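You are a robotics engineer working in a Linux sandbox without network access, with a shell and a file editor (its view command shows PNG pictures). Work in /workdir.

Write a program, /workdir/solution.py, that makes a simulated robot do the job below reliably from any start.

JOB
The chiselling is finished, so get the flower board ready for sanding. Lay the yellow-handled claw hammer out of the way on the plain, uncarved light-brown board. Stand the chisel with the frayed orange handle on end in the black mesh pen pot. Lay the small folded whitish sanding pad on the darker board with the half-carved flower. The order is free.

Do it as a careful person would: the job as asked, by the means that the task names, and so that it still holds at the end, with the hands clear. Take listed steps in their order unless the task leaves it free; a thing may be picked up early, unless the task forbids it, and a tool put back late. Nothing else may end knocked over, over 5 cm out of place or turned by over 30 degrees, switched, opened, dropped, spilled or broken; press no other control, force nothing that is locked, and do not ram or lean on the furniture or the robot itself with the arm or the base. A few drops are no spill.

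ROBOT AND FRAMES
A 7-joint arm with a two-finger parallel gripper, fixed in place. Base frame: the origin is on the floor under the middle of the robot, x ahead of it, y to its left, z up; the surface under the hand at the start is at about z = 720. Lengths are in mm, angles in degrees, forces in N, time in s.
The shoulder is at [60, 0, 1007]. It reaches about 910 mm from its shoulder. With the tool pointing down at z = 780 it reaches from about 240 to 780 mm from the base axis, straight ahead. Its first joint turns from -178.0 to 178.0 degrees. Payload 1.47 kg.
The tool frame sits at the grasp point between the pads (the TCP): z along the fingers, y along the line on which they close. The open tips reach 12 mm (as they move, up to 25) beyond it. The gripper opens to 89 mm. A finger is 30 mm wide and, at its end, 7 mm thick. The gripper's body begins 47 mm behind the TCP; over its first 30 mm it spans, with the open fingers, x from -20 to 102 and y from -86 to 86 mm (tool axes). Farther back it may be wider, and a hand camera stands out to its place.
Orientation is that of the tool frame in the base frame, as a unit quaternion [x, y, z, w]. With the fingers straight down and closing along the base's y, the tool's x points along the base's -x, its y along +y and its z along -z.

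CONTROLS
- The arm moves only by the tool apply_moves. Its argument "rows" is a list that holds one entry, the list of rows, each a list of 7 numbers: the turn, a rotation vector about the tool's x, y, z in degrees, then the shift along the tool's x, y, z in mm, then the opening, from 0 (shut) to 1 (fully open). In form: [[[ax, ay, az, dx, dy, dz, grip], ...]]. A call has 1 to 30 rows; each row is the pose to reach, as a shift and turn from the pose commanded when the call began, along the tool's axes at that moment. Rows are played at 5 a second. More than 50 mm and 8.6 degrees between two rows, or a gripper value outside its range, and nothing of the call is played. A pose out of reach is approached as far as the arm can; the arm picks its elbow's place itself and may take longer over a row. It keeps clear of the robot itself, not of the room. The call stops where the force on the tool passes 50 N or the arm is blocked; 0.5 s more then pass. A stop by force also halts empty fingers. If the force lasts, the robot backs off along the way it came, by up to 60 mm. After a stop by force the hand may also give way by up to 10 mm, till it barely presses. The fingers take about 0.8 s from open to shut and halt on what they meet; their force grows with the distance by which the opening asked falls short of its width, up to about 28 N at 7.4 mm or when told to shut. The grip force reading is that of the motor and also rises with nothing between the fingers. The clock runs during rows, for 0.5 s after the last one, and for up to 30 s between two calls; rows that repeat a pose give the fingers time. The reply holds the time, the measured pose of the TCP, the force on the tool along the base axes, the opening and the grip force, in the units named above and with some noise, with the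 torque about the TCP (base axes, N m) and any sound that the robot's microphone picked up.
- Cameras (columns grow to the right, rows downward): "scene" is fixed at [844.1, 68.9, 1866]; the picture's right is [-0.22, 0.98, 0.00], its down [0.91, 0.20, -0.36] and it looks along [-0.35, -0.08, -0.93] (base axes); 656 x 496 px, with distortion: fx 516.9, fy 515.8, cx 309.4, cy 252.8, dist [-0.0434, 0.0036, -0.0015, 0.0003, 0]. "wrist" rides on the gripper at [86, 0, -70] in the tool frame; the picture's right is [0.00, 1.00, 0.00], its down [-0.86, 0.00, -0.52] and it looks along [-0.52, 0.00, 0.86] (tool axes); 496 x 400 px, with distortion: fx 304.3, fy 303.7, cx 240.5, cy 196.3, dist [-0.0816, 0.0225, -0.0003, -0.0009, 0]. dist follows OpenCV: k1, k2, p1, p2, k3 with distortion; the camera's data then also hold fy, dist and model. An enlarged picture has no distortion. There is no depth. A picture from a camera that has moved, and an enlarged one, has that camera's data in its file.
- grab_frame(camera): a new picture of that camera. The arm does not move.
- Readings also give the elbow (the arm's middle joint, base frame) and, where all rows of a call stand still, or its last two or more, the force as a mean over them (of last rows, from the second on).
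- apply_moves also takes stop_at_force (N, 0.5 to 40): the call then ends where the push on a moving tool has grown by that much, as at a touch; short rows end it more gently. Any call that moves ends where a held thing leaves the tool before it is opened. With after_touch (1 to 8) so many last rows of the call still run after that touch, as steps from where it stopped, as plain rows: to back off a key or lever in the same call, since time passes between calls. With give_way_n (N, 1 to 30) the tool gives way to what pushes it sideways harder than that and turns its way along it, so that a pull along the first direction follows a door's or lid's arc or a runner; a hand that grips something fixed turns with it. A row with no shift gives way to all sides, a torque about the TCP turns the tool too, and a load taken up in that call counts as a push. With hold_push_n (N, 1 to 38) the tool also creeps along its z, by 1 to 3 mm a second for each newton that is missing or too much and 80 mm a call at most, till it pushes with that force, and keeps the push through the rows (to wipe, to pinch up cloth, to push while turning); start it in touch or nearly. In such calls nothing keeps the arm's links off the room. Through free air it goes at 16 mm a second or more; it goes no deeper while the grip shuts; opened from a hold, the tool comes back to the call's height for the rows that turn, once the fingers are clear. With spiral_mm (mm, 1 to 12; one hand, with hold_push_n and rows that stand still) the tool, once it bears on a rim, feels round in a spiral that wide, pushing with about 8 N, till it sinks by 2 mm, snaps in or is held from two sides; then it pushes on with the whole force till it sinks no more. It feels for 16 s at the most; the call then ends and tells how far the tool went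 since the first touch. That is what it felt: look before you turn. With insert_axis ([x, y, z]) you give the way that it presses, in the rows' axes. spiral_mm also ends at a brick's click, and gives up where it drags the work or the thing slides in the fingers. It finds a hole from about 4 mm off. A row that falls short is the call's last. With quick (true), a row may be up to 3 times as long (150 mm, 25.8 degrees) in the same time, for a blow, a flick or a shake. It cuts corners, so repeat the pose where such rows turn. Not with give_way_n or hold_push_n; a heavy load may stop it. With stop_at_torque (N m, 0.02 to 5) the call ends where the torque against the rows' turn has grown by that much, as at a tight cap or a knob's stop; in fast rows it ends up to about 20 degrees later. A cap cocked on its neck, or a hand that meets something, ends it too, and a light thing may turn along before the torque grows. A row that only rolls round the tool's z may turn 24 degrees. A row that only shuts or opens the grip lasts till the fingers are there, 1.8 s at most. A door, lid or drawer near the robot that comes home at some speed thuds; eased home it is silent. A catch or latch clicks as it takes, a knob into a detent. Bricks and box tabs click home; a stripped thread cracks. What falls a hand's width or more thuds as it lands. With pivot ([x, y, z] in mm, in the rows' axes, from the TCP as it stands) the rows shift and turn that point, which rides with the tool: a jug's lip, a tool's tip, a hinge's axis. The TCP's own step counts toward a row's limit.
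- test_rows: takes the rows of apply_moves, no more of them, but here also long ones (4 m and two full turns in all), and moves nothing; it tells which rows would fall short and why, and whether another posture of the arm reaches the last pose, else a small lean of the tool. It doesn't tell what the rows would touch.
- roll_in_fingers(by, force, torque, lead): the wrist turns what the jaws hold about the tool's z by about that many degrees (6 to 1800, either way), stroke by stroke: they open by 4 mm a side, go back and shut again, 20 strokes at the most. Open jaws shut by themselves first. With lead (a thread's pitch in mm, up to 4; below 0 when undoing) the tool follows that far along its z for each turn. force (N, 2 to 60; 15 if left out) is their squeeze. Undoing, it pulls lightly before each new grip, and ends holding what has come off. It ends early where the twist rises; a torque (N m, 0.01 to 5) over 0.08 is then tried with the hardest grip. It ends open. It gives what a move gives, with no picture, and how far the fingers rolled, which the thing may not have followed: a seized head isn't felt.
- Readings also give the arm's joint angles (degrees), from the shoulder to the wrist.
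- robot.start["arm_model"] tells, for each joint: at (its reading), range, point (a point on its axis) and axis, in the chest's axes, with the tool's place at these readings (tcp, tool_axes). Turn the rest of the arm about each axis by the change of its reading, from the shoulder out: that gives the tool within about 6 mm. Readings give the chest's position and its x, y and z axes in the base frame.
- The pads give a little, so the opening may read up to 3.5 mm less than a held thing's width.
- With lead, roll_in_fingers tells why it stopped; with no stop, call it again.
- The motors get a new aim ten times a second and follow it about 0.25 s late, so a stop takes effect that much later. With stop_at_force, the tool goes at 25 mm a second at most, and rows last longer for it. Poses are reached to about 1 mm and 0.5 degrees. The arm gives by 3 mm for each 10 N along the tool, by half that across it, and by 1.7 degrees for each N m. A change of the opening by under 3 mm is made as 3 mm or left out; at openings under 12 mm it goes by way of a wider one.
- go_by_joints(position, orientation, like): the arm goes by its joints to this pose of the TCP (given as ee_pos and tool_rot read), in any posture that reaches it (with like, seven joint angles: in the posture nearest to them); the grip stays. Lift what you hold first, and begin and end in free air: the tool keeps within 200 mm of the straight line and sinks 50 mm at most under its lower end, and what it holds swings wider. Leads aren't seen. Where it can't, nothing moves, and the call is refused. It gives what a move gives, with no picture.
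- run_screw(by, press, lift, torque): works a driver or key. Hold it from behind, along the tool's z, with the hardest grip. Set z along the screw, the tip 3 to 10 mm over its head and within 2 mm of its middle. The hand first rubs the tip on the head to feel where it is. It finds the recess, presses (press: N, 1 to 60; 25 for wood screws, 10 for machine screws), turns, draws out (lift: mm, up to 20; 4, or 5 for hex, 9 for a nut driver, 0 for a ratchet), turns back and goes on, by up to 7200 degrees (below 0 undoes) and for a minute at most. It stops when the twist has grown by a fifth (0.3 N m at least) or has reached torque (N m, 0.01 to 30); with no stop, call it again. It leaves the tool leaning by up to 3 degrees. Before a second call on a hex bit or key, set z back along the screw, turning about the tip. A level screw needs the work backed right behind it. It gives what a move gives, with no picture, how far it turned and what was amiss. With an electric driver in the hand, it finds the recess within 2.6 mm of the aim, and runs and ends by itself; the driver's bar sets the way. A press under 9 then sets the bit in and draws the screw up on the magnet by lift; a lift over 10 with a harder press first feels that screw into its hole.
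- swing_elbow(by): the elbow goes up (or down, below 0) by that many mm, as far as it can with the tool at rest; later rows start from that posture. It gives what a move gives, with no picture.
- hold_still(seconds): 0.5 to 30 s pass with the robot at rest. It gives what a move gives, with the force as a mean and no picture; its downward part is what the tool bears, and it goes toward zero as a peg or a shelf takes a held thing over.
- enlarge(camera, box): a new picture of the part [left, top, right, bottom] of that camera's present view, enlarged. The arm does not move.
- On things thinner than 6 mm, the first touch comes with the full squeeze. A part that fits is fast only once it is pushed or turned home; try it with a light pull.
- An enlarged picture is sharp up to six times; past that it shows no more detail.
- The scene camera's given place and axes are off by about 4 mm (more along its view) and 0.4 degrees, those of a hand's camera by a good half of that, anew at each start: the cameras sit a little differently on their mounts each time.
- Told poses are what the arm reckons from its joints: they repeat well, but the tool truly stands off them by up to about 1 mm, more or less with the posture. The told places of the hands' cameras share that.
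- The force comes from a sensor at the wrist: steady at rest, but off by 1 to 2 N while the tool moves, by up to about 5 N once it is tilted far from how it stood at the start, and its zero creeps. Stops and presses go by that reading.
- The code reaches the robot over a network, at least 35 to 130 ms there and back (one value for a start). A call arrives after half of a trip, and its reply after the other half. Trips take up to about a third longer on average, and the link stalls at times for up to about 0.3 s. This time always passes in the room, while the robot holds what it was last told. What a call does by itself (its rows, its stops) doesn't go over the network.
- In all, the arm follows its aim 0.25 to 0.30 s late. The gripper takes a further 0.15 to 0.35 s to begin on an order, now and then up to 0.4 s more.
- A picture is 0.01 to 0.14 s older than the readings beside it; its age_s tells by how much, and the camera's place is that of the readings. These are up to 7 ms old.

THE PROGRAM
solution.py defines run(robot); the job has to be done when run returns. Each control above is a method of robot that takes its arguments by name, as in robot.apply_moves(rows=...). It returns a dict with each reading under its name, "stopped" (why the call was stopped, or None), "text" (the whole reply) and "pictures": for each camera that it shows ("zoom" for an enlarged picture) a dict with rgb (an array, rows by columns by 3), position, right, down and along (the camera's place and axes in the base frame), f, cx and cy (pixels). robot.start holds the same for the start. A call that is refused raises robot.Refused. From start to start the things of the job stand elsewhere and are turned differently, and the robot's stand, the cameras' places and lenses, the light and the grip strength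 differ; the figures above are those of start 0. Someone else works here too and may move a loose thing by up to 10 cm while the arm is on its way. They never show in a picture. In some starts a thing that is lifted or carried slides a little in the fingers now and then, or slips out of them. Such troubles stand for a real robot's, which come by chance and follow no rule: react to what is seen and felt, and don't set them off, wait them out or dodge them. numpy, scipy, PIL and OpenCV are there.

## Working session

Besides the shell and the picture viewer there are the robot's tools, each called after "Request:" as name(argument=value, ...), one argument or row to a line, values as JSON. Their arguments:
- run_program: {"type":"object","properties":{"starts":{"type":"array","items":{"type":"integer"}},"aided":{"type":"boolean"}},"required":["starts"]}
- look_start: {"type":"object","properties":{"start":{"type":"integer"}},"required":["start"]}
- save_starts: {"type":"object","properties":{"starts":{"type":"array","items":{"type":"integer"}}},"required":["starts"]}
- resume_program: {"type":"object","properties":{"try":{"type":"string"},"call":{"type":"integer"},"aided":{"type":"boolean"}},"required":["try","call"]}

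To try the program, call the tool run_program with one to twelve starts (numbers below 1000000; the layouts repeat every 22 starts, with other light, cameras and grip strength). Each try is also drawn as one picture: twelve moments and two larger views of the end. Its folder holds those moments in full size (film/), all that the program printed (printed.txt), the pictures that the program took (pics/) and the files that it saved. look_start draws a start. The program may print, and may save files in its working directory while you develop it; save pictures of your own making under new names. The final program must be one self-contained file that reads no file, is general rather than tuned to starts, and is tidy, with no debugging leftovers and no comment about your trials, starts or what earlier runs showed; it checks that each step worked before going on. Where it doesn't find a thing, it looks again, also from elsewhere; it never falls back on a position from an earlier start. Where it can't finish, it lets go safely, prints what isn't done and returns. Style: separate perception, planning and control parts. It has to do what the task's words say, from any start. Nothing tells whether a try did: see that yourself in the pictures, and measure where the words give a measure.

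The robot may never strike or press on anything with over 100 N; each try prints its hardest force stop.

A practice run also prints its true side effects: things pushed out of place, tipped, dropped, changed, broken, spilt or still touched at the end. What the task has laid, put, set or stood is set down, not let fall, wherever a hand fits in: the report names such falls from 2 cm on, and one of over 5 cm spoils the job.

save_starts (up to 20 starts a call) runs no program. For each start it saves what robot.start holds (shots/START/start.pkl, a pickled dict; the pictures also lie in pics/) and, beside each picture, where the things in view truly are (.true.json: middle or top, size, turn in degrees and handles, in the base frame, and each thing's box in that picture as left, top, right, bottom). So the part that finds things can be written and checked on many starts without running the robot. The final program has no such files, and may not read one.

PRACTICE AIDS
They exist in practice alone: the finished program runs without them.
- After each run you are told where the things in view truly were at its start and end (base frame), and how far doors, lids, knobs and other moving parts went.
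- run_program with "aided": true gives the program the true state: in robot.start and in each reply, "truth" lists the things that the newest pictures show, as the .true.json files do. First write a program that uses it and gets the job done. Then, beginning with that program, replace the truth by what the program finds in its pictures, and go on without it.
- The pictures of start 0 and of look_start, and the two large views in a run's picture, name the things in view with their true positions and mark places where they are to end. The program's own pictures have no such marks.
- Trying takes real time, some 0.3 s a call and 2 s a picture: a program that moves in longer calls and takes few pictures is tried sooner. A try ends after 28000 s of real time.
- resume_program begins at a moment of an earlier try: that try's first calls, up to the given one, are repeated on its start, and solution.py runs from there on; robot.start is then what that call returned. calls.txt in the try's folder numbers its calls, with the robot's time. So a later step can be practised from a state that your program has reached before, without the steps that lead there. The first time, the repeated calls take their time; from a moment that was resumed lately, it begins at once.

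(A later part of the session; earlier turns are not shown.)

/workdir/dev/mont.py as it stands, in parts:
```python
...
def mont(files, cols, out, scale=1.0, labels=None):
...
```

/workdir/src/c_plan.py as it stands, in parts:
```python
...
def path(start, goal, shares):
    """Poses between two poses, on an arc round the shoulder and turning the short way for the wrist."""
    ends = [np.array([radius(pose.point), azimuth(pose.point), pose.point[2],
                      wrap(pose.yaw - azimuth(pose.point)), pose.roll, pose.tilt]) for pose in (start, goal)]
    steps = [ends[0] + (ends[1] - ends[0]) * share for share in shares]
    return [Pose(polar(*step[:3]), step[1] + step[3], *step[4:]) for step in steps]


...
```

```bash
cd /workdir && wc -l src/*.py dev/* && cat src/a_head.py src/b_perc.py
```

```text
      86 src/a_head.py
     286 src/b_perc.py
     196 src/c_plan.py
      92 src/d_ctrl.py
     229 src/e_job.py
   11858 dev/a.png
    2112 dev/b.png
       3 dev/build.sh
      31 dev/col.py
      33 dev/evalscene.py
     115 dev/exp1.py
      62 dev/exphead.py
      62 dev/exphead2.py
      27 dev/geo.py
      34 dev/hook.py
      31 dev/kin.py
       2 dev/lg.sh
   11502 dev/m0.png
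   10737 dev/m12.png
   11164 dev/m18.png
   12572 dev/m6.png
      11 dev/mont.py
      11 dev/outl.py
      18 dev/plancheck.py
      10 dev/pots.py
       1 dev/show.sh
      11 dev/stats.py
      26 dev/t.py
   61322 total
"""Clear up after chiselling: hammer onto the plain board, chisel into the pen pot, pad onto the flower board.

Lengths are in mm, angles in degrees and forces in N, in the base frame unless said otherwise.
"""
from collections import namedtuple
from itertools import product

import cv2
import numpy as np
from scipy.spatial.transform import Rotation

TABLE = 721.0                      # top of the cloth on the bench
BOARD_TOP = 738.0
POT_RIM, POT_RADIUS = 818.0, 40.0
SHOULDER = np.array([60.0, 0.0, 0.0])
UP = np.array([0.0, 0.0, 1.0])


# ------------------------------------------------------------------ geometry

def unit(yaw):
    return np.array([np.cos(np.radians(yaw)), np.sin(np.radians(yaw)), 0.0])


def wrap(angle):
    return (angle + 180) % 360 - 180


def at_height(point, z):
    return np.array([point[0], point[1], z], float)


def azimuth(point):
    return np.degrees(np.arctan2(point[1], point[0] - SHOULDER[0]))


def radius(point):
    return np.hypot(point[0] - SHOULDER[0], point[1])


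def polar(reach, angle, z):
    return at_height(SHOULDER + reach * unit(angle), z)


def flat_distance(a, b):
    return np.hypot(a[0] - b[0], a[1] - b[1])


def turn(axis, degrees):
    return Rotation.from_rotvec(np.asarray(axis) * degrees, degrees=True).as_matrix()


def box(xs, ys, zs):
    return np.array(list(product(xs, ys, zs)), float)


class Pose(namedtuple("Pose", "point yaw roll tilt", defaults=(0.0, 0.0))):
    """A pose of the tool: fingers down with its x at yaw, then rolled about its x and tilted about its y."""

    @property
    def axes(self):
        return Rotation.from_euler("ZXY", [self.yaw, 180 + self.roll, self.tilt], degrees=True).as_matrix()

    @staticmethod
    def of(point, axes):
        yaw, roll, tilt = Rotation.from_matrix(axes).as_euler("ZXY", degrees=True)
        return Pose(np.array(point, float), yaw + 180, -roll, wrap(tilt + 180))

    def moved(self, shift):
        return self._replace(point=self.point + shift)

    def backed(self, distance):
        return self.moved(-distance * self.axes[:, 2])


class Spot(namedtuple("Spot", "point yaw score", defaults=(1.0,))):
    """Where a thing lies: its origin, on the surface that bears it, and the heading of its long axis."""

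    def place(self, along, across=0.0, up=0.0):
        return self.point + along * unit(self.yaw) + across * unit(self.yaw + 90) + up * UP

    def local(self, point):
        offset = point - self.point
        return np.array([offset @ unit(self.yaw), offset @ unit(self.yaw + 90)])


# ------------------------------------------------------------------ perception

CLOTH = np.array([0.80, 0.60, 0.70])


def ramp(value, start, end):
    return np.clip((value - start) / (end - start), 0, 1)


def hue_sat_val(rgb):
    hue, sat, val = cv2.split(cv2.cvtColor(rgb, cv2.COLOR_RGB2HSV))
    return (hue + 90) % 360 - 90, sat, val


def balanced(rgb):
    """The picture without its colour cast and at standard brightness, judged by the pink cloth if that is in it."""
    hue, sat, val = hue_sat_val(rgb)
    cloth = (hue > -70) & (hue < -3) & (sat > 0.15) & (sat < 0.45) & (val > 0.4)
    unclipped = cloth & (val < 0.98)
    if cloth.mean() < 0.02 or unclipped.mean() < 0.002:
        return rgb
    tint = np.median(rgb[unclipped], axis=0)
    exposure = np.clip(CLOTH[1] / np.median(rgb[cloth][:, 1]), 0.7, 1.35)
    return rgb * (exposure * (CLOTH / CLOTH[1]) / (tint / tint[1])).astype(np.float32)


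def colour_maps(rgb):
    """For each colour of the job, how well each pixel fits it (0 to 1; 'black' is left unbounded)."""
    rgb = balanced(cv2.GaussianBlur(rgb.astype(np.float32) / 255, (0, 0), 0.6))
    hue, sat, val = hue_sat_val(rgb)
    red, green, blue = cv2.split(np.log(rgb + 0.03))

    def band(a, b, c, d):
        return np.minimum(ramp(hue, a, b), ramp(hue, d, c))

    wood = band(2, 9, 32, 38) * ramp(sat, 0.38, 0.52) * ramp(val, 0.15, 0.25)
    white = ramp(sat, 0.2, 0.12) * ramp(val, 0.35, 0.5)
    teal = band(160, 175, 215, 235) * ramp(sat, 0.12, 0.25)
    return {
        "yellow": band(32, 39, 58, 66) * ramp(sat, 0.45, 0.65) * ramp(val, 0.25, 0.4),
        "wood": wood,
        "orange": wood * ramp(hue, 20, 23) * ramp(sat, 0.45, 0.58),
        "brown": wood * ramp(hue, 24, 21),
        "bare": np.maximum(band(-80, -65, -2, 6) * ramp(sat, 0.08, 0.15) * ramp(val, 0.3, 0.42),
                           band(40, 55, 130, 150) * ramp(sat, 0.55, 0.45) * ramp(sat, 0.06, 0.12)),
        "white": white,
        "teal": teal,
        "pad": np.maximum(white, teal),
        "dark": ramp(val, 0.46, 0.34) * ramp(sat, 0.55, 0.42),
        "black": 2 * (-0.85 - green - 3 * np.maximum(green - (red + blue) / 2, 0)),
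    }


Probe = namedtuple("Probe", "colour weight points normals")
Shape = namedtuple("Shape", "probes core yaws threshold slack", defaults=(1.2,))


def patch(colour, weight, z, along, across, count=(8, 3)):
    """Points inside a thing that should have a colour."""
    points = [(x, y, z) for x in np.linspace(*along, count[0]) for y in np.linspace(*across, count[1])]
    return Probe(colour, weight, np.array(points), None)


def edge(colour, weight, z, start, end, count):
    """Points on a line that should have the colour on its left and not on its right."""
    run = np.subtract(end, start, dtype=float)
    points = [(*(start + run * (i + 0.5) / count), z) for i in range(count)]
    return Probe(colour, weight, np.array(points), np.tile([run[1], -run[0], 0] / np.hypot(*run), (count, 1)))


def flanks(colour, weight, z, stations, half_widths, count=12):
    """Both long edges of a thing with the given half widths along its axis."""
    xs = np.linspace(stations[0], stations[-1], count)
    points = [(x, side * np.interp(x, stations, half_widths), z) for side in (1, -1) for x in xs]
    return Probe(colour, weight, np.array(points), np.repeat([[0, 1.0, 0], [0, -1.0, 0]], count, axis=0))


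def ring(colour, weight, z, size, count=32):
    normals = np.array([unit(360 * i / count) for i in range(count)])
    return Probe(colour, weight, normals * size + z * UP, normals)


def board_shape(colour, length, width):
    x, y = length / 2, width / 2
    return Shape([patch(colour, 2, 17, (12 - x, x - 12), (12 - y, y - 12), (8, 4)),
                  flanks("wood", 2, 9, (8 - x, x - 8), (y, y)),
                  edge("wood", 1, 9, (x, -y), (x, y), 8), edge("wood", 1, 9, (-x, y), (-x, -y), 8)],
                 core=48, yaws=np.arange(0, 180, 5), threshold=0.72, slack=6.0)


BOARD_SIZES = {"plain board": (280, 150), "flower board": (367, 178)}

# Each thing's x runs along it: from the hammer's head to its grip, to the chisel's tip, to the pad's wide end.
SHAPES = {
    "hammer": Shape([patch("yellow", 2, 18, (-70, 70), (-9, 9), (10, 2)),
                     flanks("yellow", 2, 14, (-72, -30, 68), (13.8, 13.3, 14.8)),
                     edge("yellow", 1, 21, (-76, 9), (-76, -9), 4), edge("yellow", 0.5, 23, (77, -9), (77, 9), 4),
                     patch("dark", 1, 15, (-113, -103), (-42, 42), (2, 6)),
                     patch("dark", 1, 20, (95, 165), (-8, 8), (5, 2))],
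                    core=9, yaws=np.arange(0, 360, 6), threshold=0.62),
    "chisel": Shape([patch("orange", 2, 17, (-38, 44), (-7, 7), (8, 2)),
                     flanks("orange", 3, 15, (-36, -10, 15, 35, 47), (14.6, 15, 14.2, 12.3, 10.8)),
                     edge("orange", 1, 21, (51, -6), (51, 6), 4), edge("wood", 0.5, 15, (-62, 9), (-62, -9), 4),
                     patch("dark", 1.5, 9, (60, 140), (-2, 2), (8, 2))],
                    core=9, yaws=np.arange(0, 360, 6), threshold=0.55),
    "pad": Shape([patch("pad", 1, 7, (-62, 62), (-6, 6), (10, 2)), patch("white", 1, 7, (-38, 58), (-6, 6), (8, 2)),
                  patch("teal", 1, 7, (-64, -53), (-5, 5), (3, 2)),
                  flanks("pad", 3, 6, (-66, -10, 30, 66), (9.5, 14.2, 16, 16.3)),
                  edge("pad", 0.7, 7, (69, -12), (69, 12), 4), edge("pad", 0.7, 7, (-69, 7), (-69, -7), 4)],
                 core=9, yaws=np.arange(0, 360, 6), threshold=0.58),
    "pot": Shape([patch("black", 1, 3, (-22, 22), (-22, 22), (4, 4)),
                  ring("black", 3, 3, POT_RADIUS - 1), ring("black", 1, POT_RIM - TABLE - 1, POT_RADIUS)],
                 core=15, yaws=np.zeros(1), threshold=0.55),
    "plain board": board_shape("orange", *BOARD_SIZES["plain board"]),
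    "flower board": board_shape("brown", *BOARD_SIZES["flower board"]),
}


class View:
    """One picture with its camera."""

    def __init__(self, picture):
        self.position = np.array(picture["position"], float)
        self.axes = np.array([picture[key] for key in ("right", "down", "along")], float)
        self.focal = picture["f"], picture.get("fy", picture["f"])
        self.centre = picture["cx"], picture["cy"]
        self.lens = list(picture["dist"]) if "dist" in picture else [0.0] * 5
        self.maps = colour_maps(picture["rgb"])
        self.height, self.width = picture["rgb"].shape[:2]

    def project(self, points):
        x, y, depth = np.moveaxis((points - self.position) @ self.axes.T, -1, 0)
        depth = np.maximum(depth, 1.0)
        x, y = np.clip(x / depth, -3, 3), np.clip(y / depth, -3, 3)
        k1, k2, p1, p2, k3 = self.lens
        r2 = np.minimum(x * x + y * y, 1.5)
        gain = 1 + r2 * (k1 + r2 * (k2 + r2 * k3))
        u = x * gain + 2 * p1 * x * y + p2 * (r2 + 2 * x * x)
        v = y * gain + 2 * p2 * x * y + p1 * (r2 + 2 * y * y)
        return np.stack([u * self.focal[0] + self.centre[0], v * self.focal[1] + self.centre[1]], -1)

    def hide(self, solids):
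        """Leave out of account what lies behind convex solids, each given by its corners."""
        hidden = np.zeros((self.height, self.width), np.uint8)
        for corners in solids:
            cv2.fillConvexPoly(hidden, cv2.convexHull(self.project(corners).astype(np.int32)), 1)
        for values in self.maps.values():
            values[hidden > 0] = np.nan

    def sample(self, colour, points):
        """The colour's fit at rows of points; NaN where they are hidden or outside the picture."""
        pixels = self.project(points).astype(np.float32)
        return cv2.remap(self.maps[colour], pixels, None, cv2.INTER_LINEAR, borderValue=np.nan)

    def match(self, probes, origins, axes, gaps):
        """How well probes fit in each of many poses (1 at best), and what share of them is in sight.

        Edges are judged at the given gaps to either side of them.
        """
        total = seen = 0.0
        for probe in probes:
            points = origins[:, None] + probe.points @ axes.transpose(0, 2, 1)
            if probe.normals is None:
                fit = np.clip(self.sample(probe.colour, points), 0, 1)
            else:
                normals = probe.normals @ axes.transpose(0, 2, 1)
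                fit = np.clip(np.hstack([self.sample(probe.colour, points - gap * normals)
                                         - self.sample(probe.colour, points + gap * normals) for gap in gaps]), -1, 1)
            total = total + probe.weight * np.nan_to_num(fit).mean(axis=1)
            seen = seen + probe.weight * np.isfinite(fit).mean(axis=1)
        return total / np.maximum(seen, 1e-6), seen / sum(probe.weight for probe in probes)

    def match_lying(self, shape, rows, floor, gaps):
        """The same for a shape that lies at height floor; a row holds x, y and yaw."""
        origins = np.column_stack([rows[:, :2], np.full(len(rows), floor)])
        return self.match(shape.probes, origins, Rotation.from_euler("z", rows[:, 2:], degrees=True).as_matrix(), gaps)

    def pixel_size(self, point):
        return np.linalg.norm(point - self.position) / self.focal[0]


def climb(score, start, steps, rounds=5):
    """The local maximum of a score that takes many rows of parameters at once."""
    best = np.array(start, float)
    moves = np.array(list(product(*[(0, -step, step) if step else (0,) for step in steps])), float)
    for _ in range(rounds):
        for _ in range(8):
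            pick = np.argmax(score(best + moves))
            best = best + moves[pick]
            if pick == 0:
                break
        moves = moves / 2
    return best


def find(view, name, near=None, floor=TABLE):
    """The best fit of a thing that lies at height floor, near a point or anywhere in reach; None if it is poor."""
    shape = SHAPES[name]
    step = max(6.0, shape.core / 3)

    def score(rows, gaps):
        fit, seen = view.match_lying(shape, rows, floor, gaps)
        return fit * np.minimum(1, seen / 0.65)

    middle, span = (SHOULDER, 950) if near is None else (near, 140)
    x, y = np.meshgrid(*[np.arange(value - span, value + span, step) for value in middle[:2]])
    body = shape.probes[0]
    grid = np.dstack([x, y, np.full(x.shape, floor + body.points[0, 2])])
    cover = np.mean([np.nan_to_num(np.clip(view.sample(body.colour, grid + shape.core * unit(angle)), 0, 1))
                     for angle in range(0, 360, 60)], axis=0)
    seeds = grid[(cover > 0.45) & (radius((x, y)) > 200) & (radius((x, y)) < 950) & (x > -150)]
    if not len(seeds):
        return None
    rough = np.array([score(np.column_stack([seeds[:, :2], np.full(len(seeds), yaw)]), [step]) for yaw in shape.yaws])
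    fits = []
    for _ in range(5):
        k, i = np.unravel_index(np.argmax(rough), rough.shape)
        rough[np.ix_(np.abs(wrap(shape.yaws - shape.yaws[k])) < 40,
                     np.linalg.norm(seeds - seeds[i], axis=1) < 4 * step)] = -1
        gap = max(shape.slack, view.pixel_size(seeds[i]))
        row = climb(lambda rows: score(rows, [gap, 2 * gap, step]), [*seeds[i, :2], shape.yaws[k]],
                    [step / 2, step / 2, 2.0 * (len(shape.yaws) > 1)])
        fits.append(Spot(at_height(row, floor), wrap(row[2]), score(row[None], [max(step / 2, 2 * gap)])[0]))
    best = max(fits, key=lambda spot: spot.score)
    return best if best.score >= shape.threshold else None


def has_moved(view, name, spot, tolerance):
    """Whether the picture shows that a thing is no longer within tolerance of a spot."""
    shifts = (-tolerance / 2, 0, tolerance / 2)
    rows = np.array([*spot.point[:2], spot.yaw]) + np.array(list(product(shifts, shifts, [0])))
    fit, seen = view.match_lying(SHAPES[name], rows, spot.point[2], [tolerance / 2])
    return seen.min() > 0.3 and fit.max() < SHAPES[name].threshold


def beside(view, colour, spot, along, offsets):
    """The share of a colour over a finger's width, at offsets to the left and to the right of a thing's axis."""
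    points = [[spot.place(along + x, side * offset, 8) for x in range(-16, 17, 4)]
              for side in (1, -1) for offset in offsets]
    shares = np.ma.masked_invalid(view.sample(colour, np.array(points))).mean(axis=1)
    return shares.reshape(2, -1)


def lies_on_board(view, spot, grip):
    """Whether there is wood right beside a thing where the fingers are to go."""
    wood = beside(view, "wood", spot, grip.alongs[0], grip.width / 2 + np.arange(4, 11, 2)).filled(0)
    return wood.mean(axis=1).max() > 0.4


def finger_room(view, spot, grip, along):
    """The free room to the left and to the right of a thing, up to 30 mm."""
    gaps = np.arange(4, 31)
    free = beside(view, "wood" if spot.point[2] > TABLE else "bare", spot, along, grip.width / 2 + gaps).filled(1)
    return np.where(free < 0.7, gaps, gaps[-1]).min(axis=1)


STANDING_HANDLE = [patch("wood", 1, 0, (105, 195), (-7, 7), (10, 2)),
                   flanks("wood", 2, 0, (102, 114, 134, 159, 185), (10.8, 12.3, 14.2, 15, 14.6))]


def standing_chisel(views, pot):
    """The best fit of the chisel standing in the pot: its tip, the direction from tip to butt, and the score."""
    def lines(rows):
        tips = pot.point + np.column_stack([rows[:, :2], np.ones(len(rows))])
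        axes = np.column_stack([rows[:, 2:] - rows[:, :2], np.full(len(rows), POT_RIM - TABLE)])
        return tips, axes / np.linalg.norm(axes, axis=1, keepdims=True)

    def score(rows):
        """A row holds where the axis meets the pot's floor and where it passes the rim, from the pot's middle."""
        tips, axes = lines(rows)
        total = 0.0
        for view in views:
            across = np.cross(axes, tips + 150 * axes - view.position)
            across /= np.linalg.norm(across, axis=1, keepdims=True)
            fit, seen = view.match(STANDING_HANDLE, tips, np.stack([axes, across, np.cross(axes, across)], -1), [2, 5])
            total = total + fit * np.minimum(1, seen / 0.65) / len(views)
        inside = (np.linalg.norm(rows[:, :2], axis=1) < 36) & (np.linalg.norm(rows[:, 2:], axis=1) < 32)
        return np.where(inside, total, 0)

    tips = [np.zeros(2)] + [size * unit(angle)[:2] for size in (16, 32) for angle in range(0, 360, 30)]
    rows = np.array([[*tip, *27 * unit(angle)[:2]] for tip in tips for angle in range(0, 360, 10)])
    best = climb(score, rows[np.argmax(score(rows))], [3, 3, 2, 2], rounds=3)[None]
    tips, axes = lines(best)
    return tips[0], axes[0], score(best)[0]
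```

```bash
cd /workdir && cat src/c_plan.py src/d_ctrl.py
```

```text
# ------------------------------------------------------------------ planning

class Arm:
    """The arm's kinematics."""

    def __init__(self, start):
        model = start["arm_model"]
        chest, origin = np.array(start["chest axes"]).T, np.array(start["chest position"])
        self.zero, self.limits = np.array(model["at"]), np.array(model["range"])
        self.pivots = np.array(model["point"]) @ chest.T + origin
        hinges = np.array(model["axis"]) @ chest.T
        self.hinges = hinges / np.linalg.norm(hinges, axis=1, keepdims=True)
        self.tcp = chest @ model["tcp"] + origin
        self.tool = Rotation.from_matrix(chest @ np.array(model["tool_axes"]).T).as_matrix()

    def forward(self, joints):
        """The TCP, the tool's axes, and each joint's pivot and hinge."""
        turns = Rotation.from_rotvec(self.hinges * (np.array(joints) - self.zero)[:, None], degrees=True).as_matrix()
        rotation, shift, pivots, hinges = np.eye(3), np.zeros(3), [], []
        for pivot, hinge, step in zip(self.pivots, self.hinges, turns):
            pivots.append(rotation @ pivot + shift)
            hinges.append(rotation @ hinge)
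            shift, rotation = shift + rotation @ (pivot - step @ pivot), rotation @ step
        return rotation @ self.tcp + shift, rotation @ self.tool, np.array(pivots), np.array(hinges)

    def solve(self, pose, joints=None):
        """Joint angles for a pose, found from the given ones or from an upright elbow; None if out of reach."""
        bearing = azimuth(pose.point)
        joints = np.array([bearing, 35, 0, 80, 0, 50, wrap(bearing - pose.yaw)] if joints is None else joints, float)
        goal = pose.axes
        for _ in range(40):
            tcp, axes, pivots, hinges = self.forward(joints)
            error = np.r_[(pose.point - tcp) / 300, Rotation.from_matrix(goal @ axes.T).as_rotvec()]
            if np.linalg.norm(error) < 0.003:
                return joints
            jacobian = np.hstack([np.cross(hinges, tcp - pivots) / 300, hinges]).T
            step = jacobian.T @ np.linalg.solve(jacobian @ jacobian.T + 0.002 * np.eye(6), error)
            step = np.degrees(step) * min(1, 0.4 / np.abs(step).max())
            joints = np.clip(joints + step, self.limits[:, 0] + 5, self.limits[:, 1] - 5)
        return None

    def reaches(self, poses):
        """Whether the arm can take these poses one after the other, with some reach to spare."""
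        joints = None
        for pose in poses:
            joints = self.solve(pose.moved(8 * unit(azimuth(pose.point))), joints)
            if joints is None:
                return False
        return True

    def solids(self, joints):
        """Convex solids that cover the arm and the gripper."""
        tcp, axes, pivots, _ = self.forward(joints)
        ball = np.array([v / np.linalg.norm(v) for v in np.array(list(product((-1, 0, 1), repeat=3))) if v.any()])
        chain = [at_height(pivots[0], TABLE), *pivots[[0, 3, 4, 6]], tcp - 110 * axes[:, 2]]
        links = [np.vstack([a + size * ball, b + size * ball])
                 for a, b, size in zip(chain, chain[1:], (75, 85, 85, 75, 55))]
        return links + [tcp + box(*sides) @ axes.T for sides in (((-25, 110), (-25, 25), (-110, -45)),
                                                                 ((-22, 22), (-80, 80), (-90, -30)),
                                                                 ((-18, 18), (-55, 55), (-30, 25)))]


Grip = namedtuple("Grip", "alongs width height clearance turns tilts outline")

# Where along a thing it may be taken, its width and the height of its axis there, how near the fingertips come to
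# what it lies on, the tool's turns and tilts that suit it, and its outline as boxes (along, half width).
GRIPS = {
    "hammer": Grip((-60,), 28, 13, 3.0, (0, 180), (-10, 25), (((-127, -77), 70), ((-77, 183), 18))),
    "chisel": Grip((9, 0, 18), 30, 15, 2.5, (180,), (-10, 10), (((-62, 150), 19),)),
    "pad": Grip((0, 10, -10), 29, 4, 2.0, (0, 180), (-5, 10), (((-70, 70), 17),)),
}
CHISEL_TIP, CHISEL_AXIS = (149, 0, 7), (0.9985, 0, -0.054)      # in the chisel's frame, as it lies
HOVER, NEAR, CARRY = 120.0, 45.0, 50.0                          # heights over a grasp
TRAVEL_Z = 1060.0
PARKS = [Pose(polar(400, angle, TRAVEL_Z), angle) for angle in (-75, -110)]
LOOKOUTS = [Pose(polar(480, angle, TRAVEL_Z), angle, 0, tilt) for tilt in (40, 5) for angle in (-40, 0, 40, 80)]


def fingertip_reach(opening):
    """How far the fingertips stand beyond the TCP."""
    return np.interp(opening, (28, 40, 52, 70, 89), (24.9, 24.2, 22.7, 18.5, 12))


def finger_solids(pose, opening):
    """Convex solids that cover the two fingers."""
    half = opening / 2
    parts = [((-17, 17), (half - 2, half + 11), (-15, fingertip_reach(opening) + 2)),
             ((-17, 17), (half - 2, half + 17), (-15, 8)), ((-17, 17), (half - 2, half + 45), (-47, -14))]
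    return [pose.point + (box(*part) * (1, side, 1)) @ pose.axes.T for part in parts for side in (1, -1)]


def outline(name, spot):
    """Convex solids that cover a thing."""
    return [np.array([spot.place(*corner) for corner in box(along, (-half, half), (0, 30))])
            for along, half in GRIPS[name].outline]


def path(start, goal, shares):
    """Poses between two poses, on an arc round the shoulder and turning the short way for the wrist."""
    ends = [np.array([radius(pose.point), azimuth(pose.point), pose.point[2],
                      wrap(pose.yaw - azimuth(pose.point)), pose.roll, pose.tilt]) for pose in (start, goal)]
    steps = [ends[0] + (ends[1] - ends[0]) * share for share in shares]
    return [Pose(polar(*step[:3]), step[1] + step[3], *step[4:]) for step in steps]


def carried(pose, old, new):
    """The tool's pose once a thing that it holds has gone from one spot to another."""
    spin = wrap(new.yaw - old.yaw)
    return pose._replace(point=new.point + turn(UP, spin) @ (pose.point - old.point), yaw=pose.yaw + spin)


def held_spot(pose, grasp, spot):
    """Where a thing is that lay at a spot when it was grasped, with the tool now at another pose."""
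    spin = pose.yaw - grasp.yaw
    return Spot(pose.point + turn(UP, spin) @ (spot.point - grasp.point), spot.yaw + spin)


def grasps(spot, grip, along, gaps):
    """Poses for grasping a thing with the given gaps to its left and right, the most upright first."""
    opening = grip.width + sum(gaps)
    middle = spot.place(along, (gaps[0] - gaps[1]) / 2, grip.height)
    bearing = azimuth(middle)
    corners = np.vstack([box((-15, 15), (-width / 2 - 7, width / 2 + 7), [fingertip_reach(width)])
                         for width in (opening, grip.width)])
    options = []
    for spin, skew, roll, tilt in product(grip.turns, (0, -15, 15), range(-30, 31, 5),
                                          range(grip.tilts[0], grip.tilts[1] + 1, 5)):
        pose = Pose(middle, spot.yaw + spin + skew, roll, tilt)
        twist = abs(wrap(pose.yaw - bearing))
        if pose.axes[:, 2] @ unit(bearing) < -0.01 or twist > 168 or (skew and twist < 150):
            continue
        lowest = middle[2] + (corners @ pose.axes[2]).min()
        pose = pose.backed((spot.point[2] + grip.clearance - lowest) / -pose.axes[2, 2])
        options.append((np.hypot(roll, 0.7 * tilt) + abs(skew) + twist / 100, pose))
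    return [pose for _, pose in sorted(options, key=lambda option: option[0])]


def above(pose, height):
    """A pose for looking at a grasp from above; near the end of the arm's reach it is drawn in a little."""
    inward = np.clip(radius(pose.point) - 660, 0, 25) * height / HOVER
    return pose.backed(height).moved(-inward * unit(azimuth(pose.point)))


def laying_poses(name, grasp, spot, board):
    """Poses that lay a held thing along a board, the best first."""
    shifts = {"hammer": (-12, -25, -38), "pad": (0, -40, 40)}[name]
    yaws = sorted((board.yaw, board.yaw + 180), key=lambda yaw: abs(wrap(yaw - spot.yaw)))
    goals = [Spot(at_height(board.point + shift * unit(yaw), BOARD_TOP), yaw) for yaw in yaws for shift in shifts]
    poses = [carried(grasp, spot, goal) for goal in goals]
    return [pose for pose in poses if abs(wrap(pose.yaw - azimuth(pose.point))) < 160]


def carry_lift(name, grasp, spot, start, goal, pot):
    """How high to carry a thing: low, unless its way leads too near the pot."""
    for pose in path(start, goal, np.linspace(0, 1, 25)):
        thing = held_spot(pose, grasp, spot)
        x, y = thing.local(pot.point)
        for (back, front), half in GRIPS[name].outline:
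            if np.hypot(max(back - x, x - front, 0), max(abs(y) - half, 0)) < POT_RADIUS + 18:
                return POT_RIM - TABLE + 25
    return CARRY


Hold = namedtuple("Hold", "tip axis")       # the held chisel's tip and the direction to it, in the tool's axes
Insertion = namedtuple("Insertion", "level upright look over down")
LEAN, TIP_OFFSET = 8.0, 10.5


def chisel_hold(grasp, spot):
    """How the chisel sits in the fingers, which centre it between them."""
    tip = grasp.axes.T @ (spot.place(*CHISEL_TIP) - grasp.point) * (1, 0, 1)
    axis = grasp.axes.T @ turn(UP, spot.yaw) @ CHISEL_AXIS * (1, 0, 1)
    return Hold(tip, axis / np.linalg.norm(axis))


def insertions(hold, pot, start):
    """Ways to turn the chisel tip down and stand it in the pot, the best first.

    It is top-heavy, so it is set down already leaning on the near side of the rim, where its tip cannot skid away.
    """
    bearing = azimuth(pot.point)
    tilt = np.degrees(np.arctan2(-hold.axis[0], hold.axis[2]))
    station = max(bearing - 50, min(azimuth(start.point), bearing - 35))
    for twist in (90, 70, 50, 105):
        yaw = bearing + twist
        outward = unit(yaw - 90)
        level = Pose(polar(520, station, TABLE + 90), station + twist)
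        upright = level._replace(point=at_height(level.point, POT_RIM + 45 - hold.tip[0]), tilt=tilt)
        down = Pose(pot.point + TIP_OFFSET * outward + UP, yaw, LEAN, tilt)
        down = down.moved(-down.axes @ hold.tip)
        over = down.moved((POT_RIM - TABLE + 25) * UP - (TIP_OFFSET + 10) * outward)
        aside = 125 * outward * (1 if radius(pot.point) < 420 else -1)
        look = Pose(at_height(pot.point - 185 * unit(yaw) + aside, upright.point[2]), yaw, 0, tilt)
        yield Insertion(level, upright, look, over, down)


# ------------------------------------------------------------------ control

class Trouble(Exception):
    """A step went wrong in a way that starting it afresh may mend."""


class Hand:
    """Moves the arm and the fingers, and keeps the newest readings."""

    def __init__(self, robot, arm):
        self.robot, self.arm = robot, arm
        self.reading = robot.start
        self.opening = 89.0
        self.holding = False

    @property
    def pose(self):
        return Pose.of(self.reading["ee_pos"], Rotation.from_quat(self.reading["tool_rot"]).as_matrix())

    def play(self, rows, guard=None):
        """Play rows; tell whether the guard ended them. Any other stop is trouble."""
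        options = {"stop_at_force": guard} if guard else {}
        self.reading = self.robot.apply_moves(rows=[np.array(rows, float).tolist()], **options)
        stopped = self.reading["stopped"] or ""
        if self.holding and ("left the tool" in stopped or self.reading["width"] < 15):
            self.holding = False
            raise Trouble("it slipped out of the fingers")
        if stopped and not (guard and "as much as was asked" in stopped):
            raise Trouble(f"the arm was {stopped}")
        return bool(stopped)

    def move(self, goal, speed=200.0, guard=None):
        """Go to a pose, at speed in mm/s; with a guard, stop at that force and tell whether it came."""
        start = self.pose
        poses = path(start, goal, np.linspace(0, 1, 9))
        length = sum(np.linalg.norm(b.point - a.point) for a, b in zip(poses, poses[1:]))
        angle = sum(np.degrees(Rotation.from_matrix(a.axes.T @ b.axes).magnitude()) for a, b in zip(poses, poses[1:]))
        count = int(max(5 * length / speed, angle / 7) * (1 if guard else 1.5)) + 1
        if count > 30:
            return self.move(poses[4], speed, guard) or self.move(goal, speed, guard)
        shares = np.arange(1, count + 1) / count
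        poses = path(start, goal, shares if guard else shares ** 2 * (3 - 2 * shares))
        frame = start.axes.T
        return self.play([[*Rotation.from_matrix(frame @ pose.axes).as_rotvec(degrees=True),
                           *frame @ (pose.point - start.point), self.opening / 89] for pose in poses], guard)

    def set_fingers(self, *openings):
        self.opening = openings[-1]
        self.play([[0] * 6 + [opening / 89] for opening in openings])

    def let_go(self, *openings):
        self.holding = False
        self.set_fingers(*openings)

    def travel(self, goal):
        """Take the empty hand to a pose, passing high over everything."""
        def high(pose):
            return pose._replace(point=polar(min(radius(pose.point), 520), azimuth(pose.point), TRAVEL_Z))

        if self.pose.point[2] < TRAVEL_Z - 30:
            self.move(high(self.pose))
        over = high(goal)
        joints = self.arm.solve(over)
        try:
            self.reading = self.robot.go_by_joints(
                position=over.point.tolist(), orientation=Rotation.from_matrix(over.axes).as_quat().tolist(),
                **({} if joints is None else {"like": joints.tolist()}))
        except self.robot.Refused:
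            self.move(over)
        if np.linalg.norm(self.pose.point - goal.point) > 3:
            self.move(goal)


class Eyes:
    """Takes pictures, with the robot's own parts left out and the cameras' errors corrected as far as known."""

    def __init__(self, robot, arm, hand):
        self.robot, self.arm, self.hand = robot, arm, hand
        self.scene_shift = np.zeros(3)

    def scene(self, held=()):
        view = View(self.robot.grab_frame(camera="scene")["pictures"]["scene"])
        view.position += self.scene_shift
        view.hide([*self.arm.solids(self.hand.reading["joint angles"]), *held])
        return view

    def wrist(self):
        view = View(self.robot.grab_frame(camera="wrist")["pictures"]["wrist"])
        view.hide(finger_solids(self.hand.pose, self.hand.reading["width"]))
        return view
```

```bash
cd /workdir && cat src/e_job.py dev/hook.py dev/build.sh dev/lg.sh; ls runs
```

```text
# ------------------------------------------------------------------ the job

class Job:
    """The steps of the job."""

    def __init__(self, robot):
        self.arm = Arm(robot.start)
        self.hand = Hand(robot, self.arm)
        self.eyes = Eyes(robot, self.arm, self.hand)
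        self.spots = {}
        self.trail = []

    def locate(self, *names):
        """Find things with the arm out of the way; search from elsewhere for those that do not show."""
        self.spots = {}
        for index, pose in enumerate(PARKS + LOOKOUTS):
            self.hand.travel(pose)
            view = self.eyes.scene() if index < len(PARKS) else self.eyes.wrist()
            found = {name: find(view, name) for name in names if name not in self.spots}
            self.spots.update({name: spot for name, spot in found.items() if spot})
            if len(self.spots) == len(names):
                return
        raise Trouble("cannot find the " + " and the ".join(name for name in names if name not in self.spots))

    def look_at(self, name, spot):
        """A thing's spot as the wrist camera sees it now, and that view."""
        view = self.eyes.wrist()
        seen = find(view, name, spot.point, spot.point[2])
        if seen:
            floor = BOARD_TOP if lies_on_board(view, seen, GRIPS[name]) else TABLE
            seen = seen if floor == seen.point[2] else find(view, name, seen.point, floor)
        if not seen:
            raise Trouble(f"the {name} is no longer where it was")
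        return seen, view

    def correct_scene_camera(self, name, seen):
        """Take a small difference between the two cameras as the scene camera's error."""
        shift = at_height(seen.point - self.spots[name].point, 0)
        if seen.point[2] == TABLE and np.linalg.norm(self.eyes.scene_shift + shift) < 28:
            self.eyes.scene_shift += shift
            self.spots = {key: spot._replace(point=spot.point + shift) for key, spot in self.spots.items()}

    def plan_grasp(self, name, spot, view, suits):
        """A grasp in reach that suits what follows, and how wide to open for it."""
        grip = GRIPS[name]
        rooms = {along: finger_room(view, spot, grip, along) if view else np.full(2, 30) for along in grip.alongs}
        along = max(grip.alongs, key=lambda along: min(rooms[along].min(), 16))
        gaps = np.clip((rooms[along] - 7) / 2, 2.5, 9)
        options = (pose for pose in grasps(spot, grip, along, gaps)
                   if self.arm.reaches([above(pose, HOVER), pose, pose.moved(CARRY * UP)]))
        for pose in options:
            if suits(pose, spot):
                return pose, grip.width + gaps.sum()
        raise Trouble(f"the {name} is out of reach")

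    def pick(self, name, suits=lambda grasp, spot: True):
        """Grasp a thing and lift it a little; gives the grasp and the spot where it lay."""
        hand, spot = self.hand, self.spots[name]
        grasp, opening = self.plan_grasp(name, spot, None, suits)
        hand.opening = opening
        hand.travel(above(grasp, HOVER))
        height = HOVER
        for look in range(6):
            seen, view = self.look_at(name, spot)
            if look == 0:
                self.correct_scene_camera(name, seen)
            settled = flat_distance(seen.point, spot.point) < (8 if height == NEAR else 30)
            settled = settled and abs(wrap(seen.yaw - spot.yaw)) < 10
            spot = seen
            grasp, opening = self.plan_grasp(name, spot, view, suits)
            if settled and height == NEAR:
                break
            height = NEAR if settled else HOVER
            hand.move(above(grasp, height))
        else:
            raise Trouble(f"the {name} does not keep still")
        hand.opening = opening
        hand.move(grasp.backed(NEAR - 10), speed=60)
        if hand.move(grasp, speed=15, guard=5) and hand.pose.point[2] > grasp.point[2] + 2:
            hand.move(grasp.backed(NEAR), speed=60)
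            raise Trouble(f"a finger met something beside the {name}")
        self.close_on(name)
        grasp = hand.pose
        self.trail = [grasp]
        self.carry(grasp.moved(CARRY * UP), speed=50)
        return grasp, spot

    def close_on(self, name):
        """Shut the fingers on a thing, on the soft pad only as far as needed, and check by feel that they have it."""
        hand, width = self.hand, GRIPS[name].width
        for opening in (width - 3, width - 4, width - 5.5, width - 8) if name == "pad" else (0,):
            hand.set_fingers(*([width + 3] if name == "pad" else []), opening, opening)
            if hand.reading["grip_force"] > 3:
                break
        if hand.reading["grip_force"] <= 3 or not -7 < hand.reading["width"] - width < 3.5:
            hand.let_go(width + 16)
            hand.move(hand.pose.backed(NEAR), speed=60)
            raise Trouble(f"the fingers did not close on the {name} as they should")
        hand.holding = True

    def carry(self, pose, speed=120.0):
        """Move with a thing in the hand, keeping the way for a return."""
        self.trail.append(pose)
        self.hand.move(pose, speed)

    def lower(self, pose, force):
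        """Set the held thing down at a pose, or higher if it comes to rest sooner."""
        self.hand.move(pose.moved(22 * UP), speed=60)
        self.hand.move(pose, speed=6, guard=force)

    def recover(self):
        """Put back whatever is still held and draw the hand away."""
        hand = self.hand
        try:
            if hand.holding:
                for pose in self.trail[:0:-1]:
                    hand.move(pose, speed=120)
                self.lower(self.trail[0], 8)
        except Trouble as trouble:
            print(f"while putting it back, {trouble}")
        hand.let_go(max(hand.reading["width"] + 16, 50))
        hand.move(hand.pose.backed(70), speed=80)

    def lay(self, name, board):
        """Lay a thing on a board."""
        hand = self.hand

        def laying_pose(grasp, spot):
            poses = laying_poses(name, grasp, spot, self.spots[board])
            return next((pose for pose in poses if self.arm.reaches([pose.moved(CARRY * UP), pose])), None)

        self.locate(name, board, "pot")
        grasp, spot = self.pick(name, suits=lambda grasp, spot: laying_pose(grasp, spot) is not None)
        for _ in range(3):
            view = self.eyes.scene(outline(name, held_spot(hand.pose, grasp, spot)))
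            for key in (board, "pot"):
                self.spots[key] = find(view, key, self.spots[key].point) or self.spots[key]
            goal = laying_pose(grasp, spot)
            if goal is None:
                raise Trouble(f"the {board} is out of reach")
            lift = carry_lift(name, grasp, spot, grasp, goal, self.spots["pot"])
            start = at_height(grasp.point, spot.point[2] - TABLE + lift + grasp.point[2] - spot.point[2] + TABLE)
            if lift > CARRY:
                self.carry(grasp.moved(lift * UP))
            self.carry(goal._replace(point=at_height(goal.point, max(start[2], goal.point[2] + 30))))
            view = self.eyes.scene(outline(name, held_spot(hand.pose, grasp, spot)))
            if not has_moved(view, board, self.spots[board], 22):
                break
            self.carry(grasp.moved(lift * UP))
        else:
            raise Trouble(f"the {board} does not keep still")
        self.lower(goal, 10 if name == "hammer" else 4)
        hand.let_go(GRIPS[name].width + 8, GRIPS[name].width + 22)
        hand.move(hand.pose.backed(25), speed=30)
        self.eyes.wrist()
        hand.move(above(goal, HOVER), speed=100)
        laid = find(self.eyes.wrist(), name, held_spot(goal, grasp, spot).point, BOARD_TOP)
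        if not laid or not rests_on(name, laid, board, self.spots[board]):
            raise Trouble(f"the {name} does not lie on the {board} as it should")

    def stand_chisel(self):
        """Stand the chisel in the pot, tip down."""
        hand = self.hand
        self.locate("chisel", "pot")
        grasp, spot = self.pick("chisel")
        hold = chisel_hold(grasp, spot)
        self.eyes.wrist()

        def plan():
            for way in insertions(hold, self.spots["pot"], grasp):
                if self.arm.reaches([way.level, *path(way.level, way.upright, (0.5,)), *way[1:], way.down.backed(90)]):
                    return way
            raise Trouble("the pot is out of reach")

        way = plan()
        self.carry(way.level)
        self.carry(way.upright)
        for _ in range(4):
            self.carry(plan().look)
            view = self.eyes.scene()
            from_afar = find(view, "pot", self.spots["pot"].point)
            pot = find(self.eyes.wrist(), "pot", (from_afar or self.spots["pot"]).point)
            self.spots["pot"] = pot or from_afar or self.spots["pot"]
            if pot:
                way = plan()
                self.carry(way.over)
                self.eyes.wrist()
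                if not (from_afar and has_moved(self.eyes.scene(), "pot", from_afar, 8)):
                    break
        else:
            raise Trouble("cannot make out where the pot stands")
        self.trail.append(way.down.moved(25 * UP))
        if hand.move(self.trail[-1], speed=25, guard=4):
            raise Trouble("the chisel met something on its way into the pot")
        hand.move(way.down.moved(-5 * UP), speed=5, guard=2)
        self.eyes.wrist()
        hand.let_go(32, 35, 38, 41, 44, 50, 70)
        hand.move(hand.pose.backed(90), speed=60)
        tip, axis, score = standing_chisel([self.eyes.wrist(), self.eyes.scene()], pot)
        print("standing", (tip - pot.point).round(), np.degrees(np.arccos(axis[2])).round(1), score.round(2))
        if score < 0.45:
            raise Trouble("the chisel does not stand in the pot")


def rests_on(name, spot, board_name, board):
    """Whether a thing's weight is well within a board."""
    offset = board.local(spot.place(GRIPS[name].alongs[0]))
    return bool(np.all(np.abs(offset) < np.array(BOARD_SIZES[board_name]) / 2 - 28))


def run(robot):
    job = Job(robot)
    steps = {"the hammer is not on the plain board": lambda: job.lay("hammer", "plain board"),
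             "the chisel is not in the pen pot": job.stand_chisel,
             "the pad is not on the flower board": lambda: job.lay("pad", "flower board")}
    undone = []
    for complaint, step in steps.items():
        for _ in range(5):
            try:
                step()
                break
            except Trouble as trouble:
                print(f"{complaint} yet: {trouble}")
                job.recover()
        else:
            undone.append(complaint)
    job.hand.travel(PARKS[0])
    job.eyes.scene()
    print("not done: " + "; ".join(undone) if undone else "done")


# ---- dev hook
_run=run
def run(robot):
    log=open('log.txt','w'); truth=[]
    import json
    class Spy:
        def __getattr__(s,k):
            a=getattr(robot,k)
            if k in('start','Refused'): return a
            def f(**kw):
                r=a(**kw); s.n=getattr(s,'__dict__').get('n',0)+1
                if 'ee_pos' in r and k!='grab_frame':
                    p=Pose.of(r['ee_pos'],Rotation.from_quat(r['tool_rot']).as_matrix())
                    print(s.n,k[:5],len(kw['rows'][0]) if 'rows' in kw else '',kw.get('stop_at_force',''),'t',r['time'],r['ee_pos'],'o %.0f %.0f %.0f'%(wrap(p.yaw),p.roll,p.tilt),'F',r['ft_force'],'T',r['torque'],'w',r['width'],r['grip_force'],'q',[round(v) for v in r['joint angles']],(r['stopped'] or '')[:70],[x for x in r if 'reach' in x or 'sound' in x or 'heard' in x] or '',file=log)
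                else:
                    print(s.n,k,kw,file=log)
                    if 'truth' in r:
                        truth.append((s.n,r['truth']))
                        print('      ',' '.join(f"{t['name'][:6]} {t['centre']} {t.get('yaw')} {t.get('tilt')};" for t in r['truth'] if t['name'][:4] in('claw','flat','fold','pen ')),file=log)
                return r
            return f
    global find
    _find=find
    def find(view,name,*a,**k):
        f=_find(view,name,*a,**k); print('    find',name,f and (f.point.round(1),round(f.yaw,1),round(f.score,2)),file=log); return f
    global print
    import builtins
    def print(*a,file=None):
        builtins.print(*a,file=log)
        if file is None: builtins.print(*a)
    try: _run(Spy())
    finally: log.close(); json.dump(truth,open('truth.json','w'))
cd /workdir; cat src/a_head.py src/b_perc.py src/c_plan.py src/d_ctrl.py src/e_job.py > solution.py
[ "$1" = dev ] && cat dev/hook.py >> solution.py
python3 -c "import ast;ast.parse(open('/workdir/solution.py').read())"; wc -l solution.py
# usage: lg.sh rundir from to
sed -E 's/np.float64//g; s/array//g; s/ +/ /g; s/ q \[[^]]*\]//; s/grab_frame \{.camera.: .(.*).\}/pic \1/' $1/log.txt | awk -v a=$2 -v b=$3 '/^[0-9]+ /{n=$1} n>=a && n<=b' | grep -v "^ claw h\|^ flat c\|^ pen po\|^ folded" | cut -c1-170
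003_start0
004_start0
005_start0
005_start1
005_start2
006_start18
007_start1
008_start1
009_start0
010_start0
011_start0
012_start0
012_start1
012_start2
```

```bash
cd /workdir && cat dev/mont.py dev/geo.py && ls runs/012_start0/pics | head -80 && python3 -c "
import sys; sys.path.insert(0,'dev')
from mont import mont
mont(['runs/012_start0/pics/049_wrist.png','runs/012_start1/pics/132_wrist.png','runs/012_start2/pics/048_wrist.png','runs/012_start0/pics/171_wrist.png','runs/012_start0/pics/173_wrist.png','runs/012_start0/pics/048_scene.png'],3,'dev/a.png',1)
"
```

```text
import sys, cv2, numpy as np
def mont(files, cols, out, scale=1.0, labels=None):
    ims=[cv2.imread(f) if isinstance(f,str) else f for f in files]
    ims=[cv2.resize(i,None,fx=scale,fy=scale,interpolation=cv2.INTER_AREA if scale<1 else cv2.INTER_CUBIC) for i in ims]
    h=max(i.shape[0] for i in ims); w=max(i.shape[1] for i in ims)
    rows=(len(ims)+cols-1)//cols
    M=np.zeros((rows*h,cols*w,3),np.uint8)
    for k,i in enumerate(ims):
        r,c=divmod(k,cols); M[r*h:r*h+i.shape[0],c*w:c*w+i.shape[1]]=i
        if labels: cv2.putText(M,str(labels[k]),(c*w+4,r*h+18),0,0.6,(0,255,255),2)
    cv2.imwrite(out,M)
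import numpy as np, cv2, json, pickle
def load(path):
    c=json.load(open(path[:-4]+'.json')); c={k:(np.array(v) if isinstance(v,list) else v) for k,v in c.items()}
    c['rgb']=cv2.imread(path)[:,:,::-1].copy(); return c
def project(c,P):
    d=np.asarray(P,float)-c['position']
    z=d@c['along']; x=d@c['right']/z; y=d@c['down']/z
    if 'dist' in c and c['dist'] is not None:
        k1,k2,p1,p2,k3=c['dist']; r2=x*x+y*y; g=1+k1*r2+k2*r2**2+k3*r2**3
        x,y=x*g+2*p1*x*y+p2*(r2+2*x*x), y*g+p1*(r2+2*y*y)+2*p2*x*y
    return np.stack([c['f']*x+c['cx'],c.get('fy',c['f'])*y+c['cy']],-1)
def back(c,uv,z):
    K=np.array([[c['f'],0,c['cx']],[0,c.get('fy',c['f']),c['cy']],[0,0,1]])
    x,y=cv2.undistortPoints(np.array([[uv]],float),K,np.array(c.get('dist',np.zeros(5)),float))[0,0]
    d=c['along']+x*c['right']+y*c['down']; return c['position']+d*(z-c['position'][2])/d[2]
def ortho(c,centre,yaw,z,L,W,res):
    u=np.array([np.cos(np.radians(yaw)),np.sin(np.radians(yaw)),0]); v=np.array([u[1],-u[0],0])
    a,b=np.meshgrid(np.arange(-L/2,L/2,res),np.arange(-W/2,W/2,res))
    P=np.array([centre[0],centre[1],z])+a[...,None]*u+b[...,None]*v
    m=project(c,P).astype(np.float32)
    return cv2.remap(c['rgb'],m[...,0],m[...,1],cv2.INTER_CUBIC)
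def grid(im,L,W,res,step=20):
    im=im[:,:,::-1].copy()
    for a in range(-int(L/2)//step*step,int(L/2)+1,step):
        x=int((a+L/2)/res); cv2.line(im,(x,0),(x,12),(255,255,255),1); cv2.putText(im,str(a),(x-12,26),0,0.4,(255,255,255),1)
        for b in range(-int(W/2)//step*step,int(W/2)+1,step): cv2.circle(im,(x,int((b+W/2)/res)),1,(0,255,0),-1)
    return im
000_scene.json
000_scene.png
000_wrist.json
000_wrist.png
002_scene.json
002_scene.png
006_wrist.json
006_wrist.png
008_wrist.json
008_wrist.png
014_scene.json
014_scene.png
016_scene.json
016_scene.png
022_wrist.json
022_wrist.png
025_wrist.json
025_wrist.png
029_scene.json
029_scene.png
033_wrist.json
033_wrist.png
035_wrist.json
035_wrist.png
041_wrist.json
041_wrist.png
048_scene.json
048_scene.png
049_wrist.json
049_wrist.png
052_wrist.json
052_wrist.png
053_scene.json
053_scene.png
057_wrist.json
057_wrist.png
061_wrist.json
061_wrist.png
062_scene.json
062_scene.png
068_scene.json
068_scene.png
072_wrist.json
072_wrist.png
074_wrist.json
074_wrist.png
076_wrist.json
076_wrist.png
078_wrist.json
078_wrist.png
091_scene.json
091_scene.png
095_wrist.json
095_wrist.png
097_wrist.json
097_wrist.png
099_wrist.json
099_wrist.png
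101_wrist.json
101_wrist.png
111_scene.json
111_scene.png
114_wrist.json
114_wrist.png
116_wrist.json
116_wrist.png
119_wrist.json
119_wrist.png
121_wrist.json
121_wrist.png
123_wrist.json
123_wrist.png
125_wrist.json
125_wrist.png
132_scene.json
132_scene.png
135_wrist.json
135_wrist.png
137_wrist.json
137_wrist.png
```

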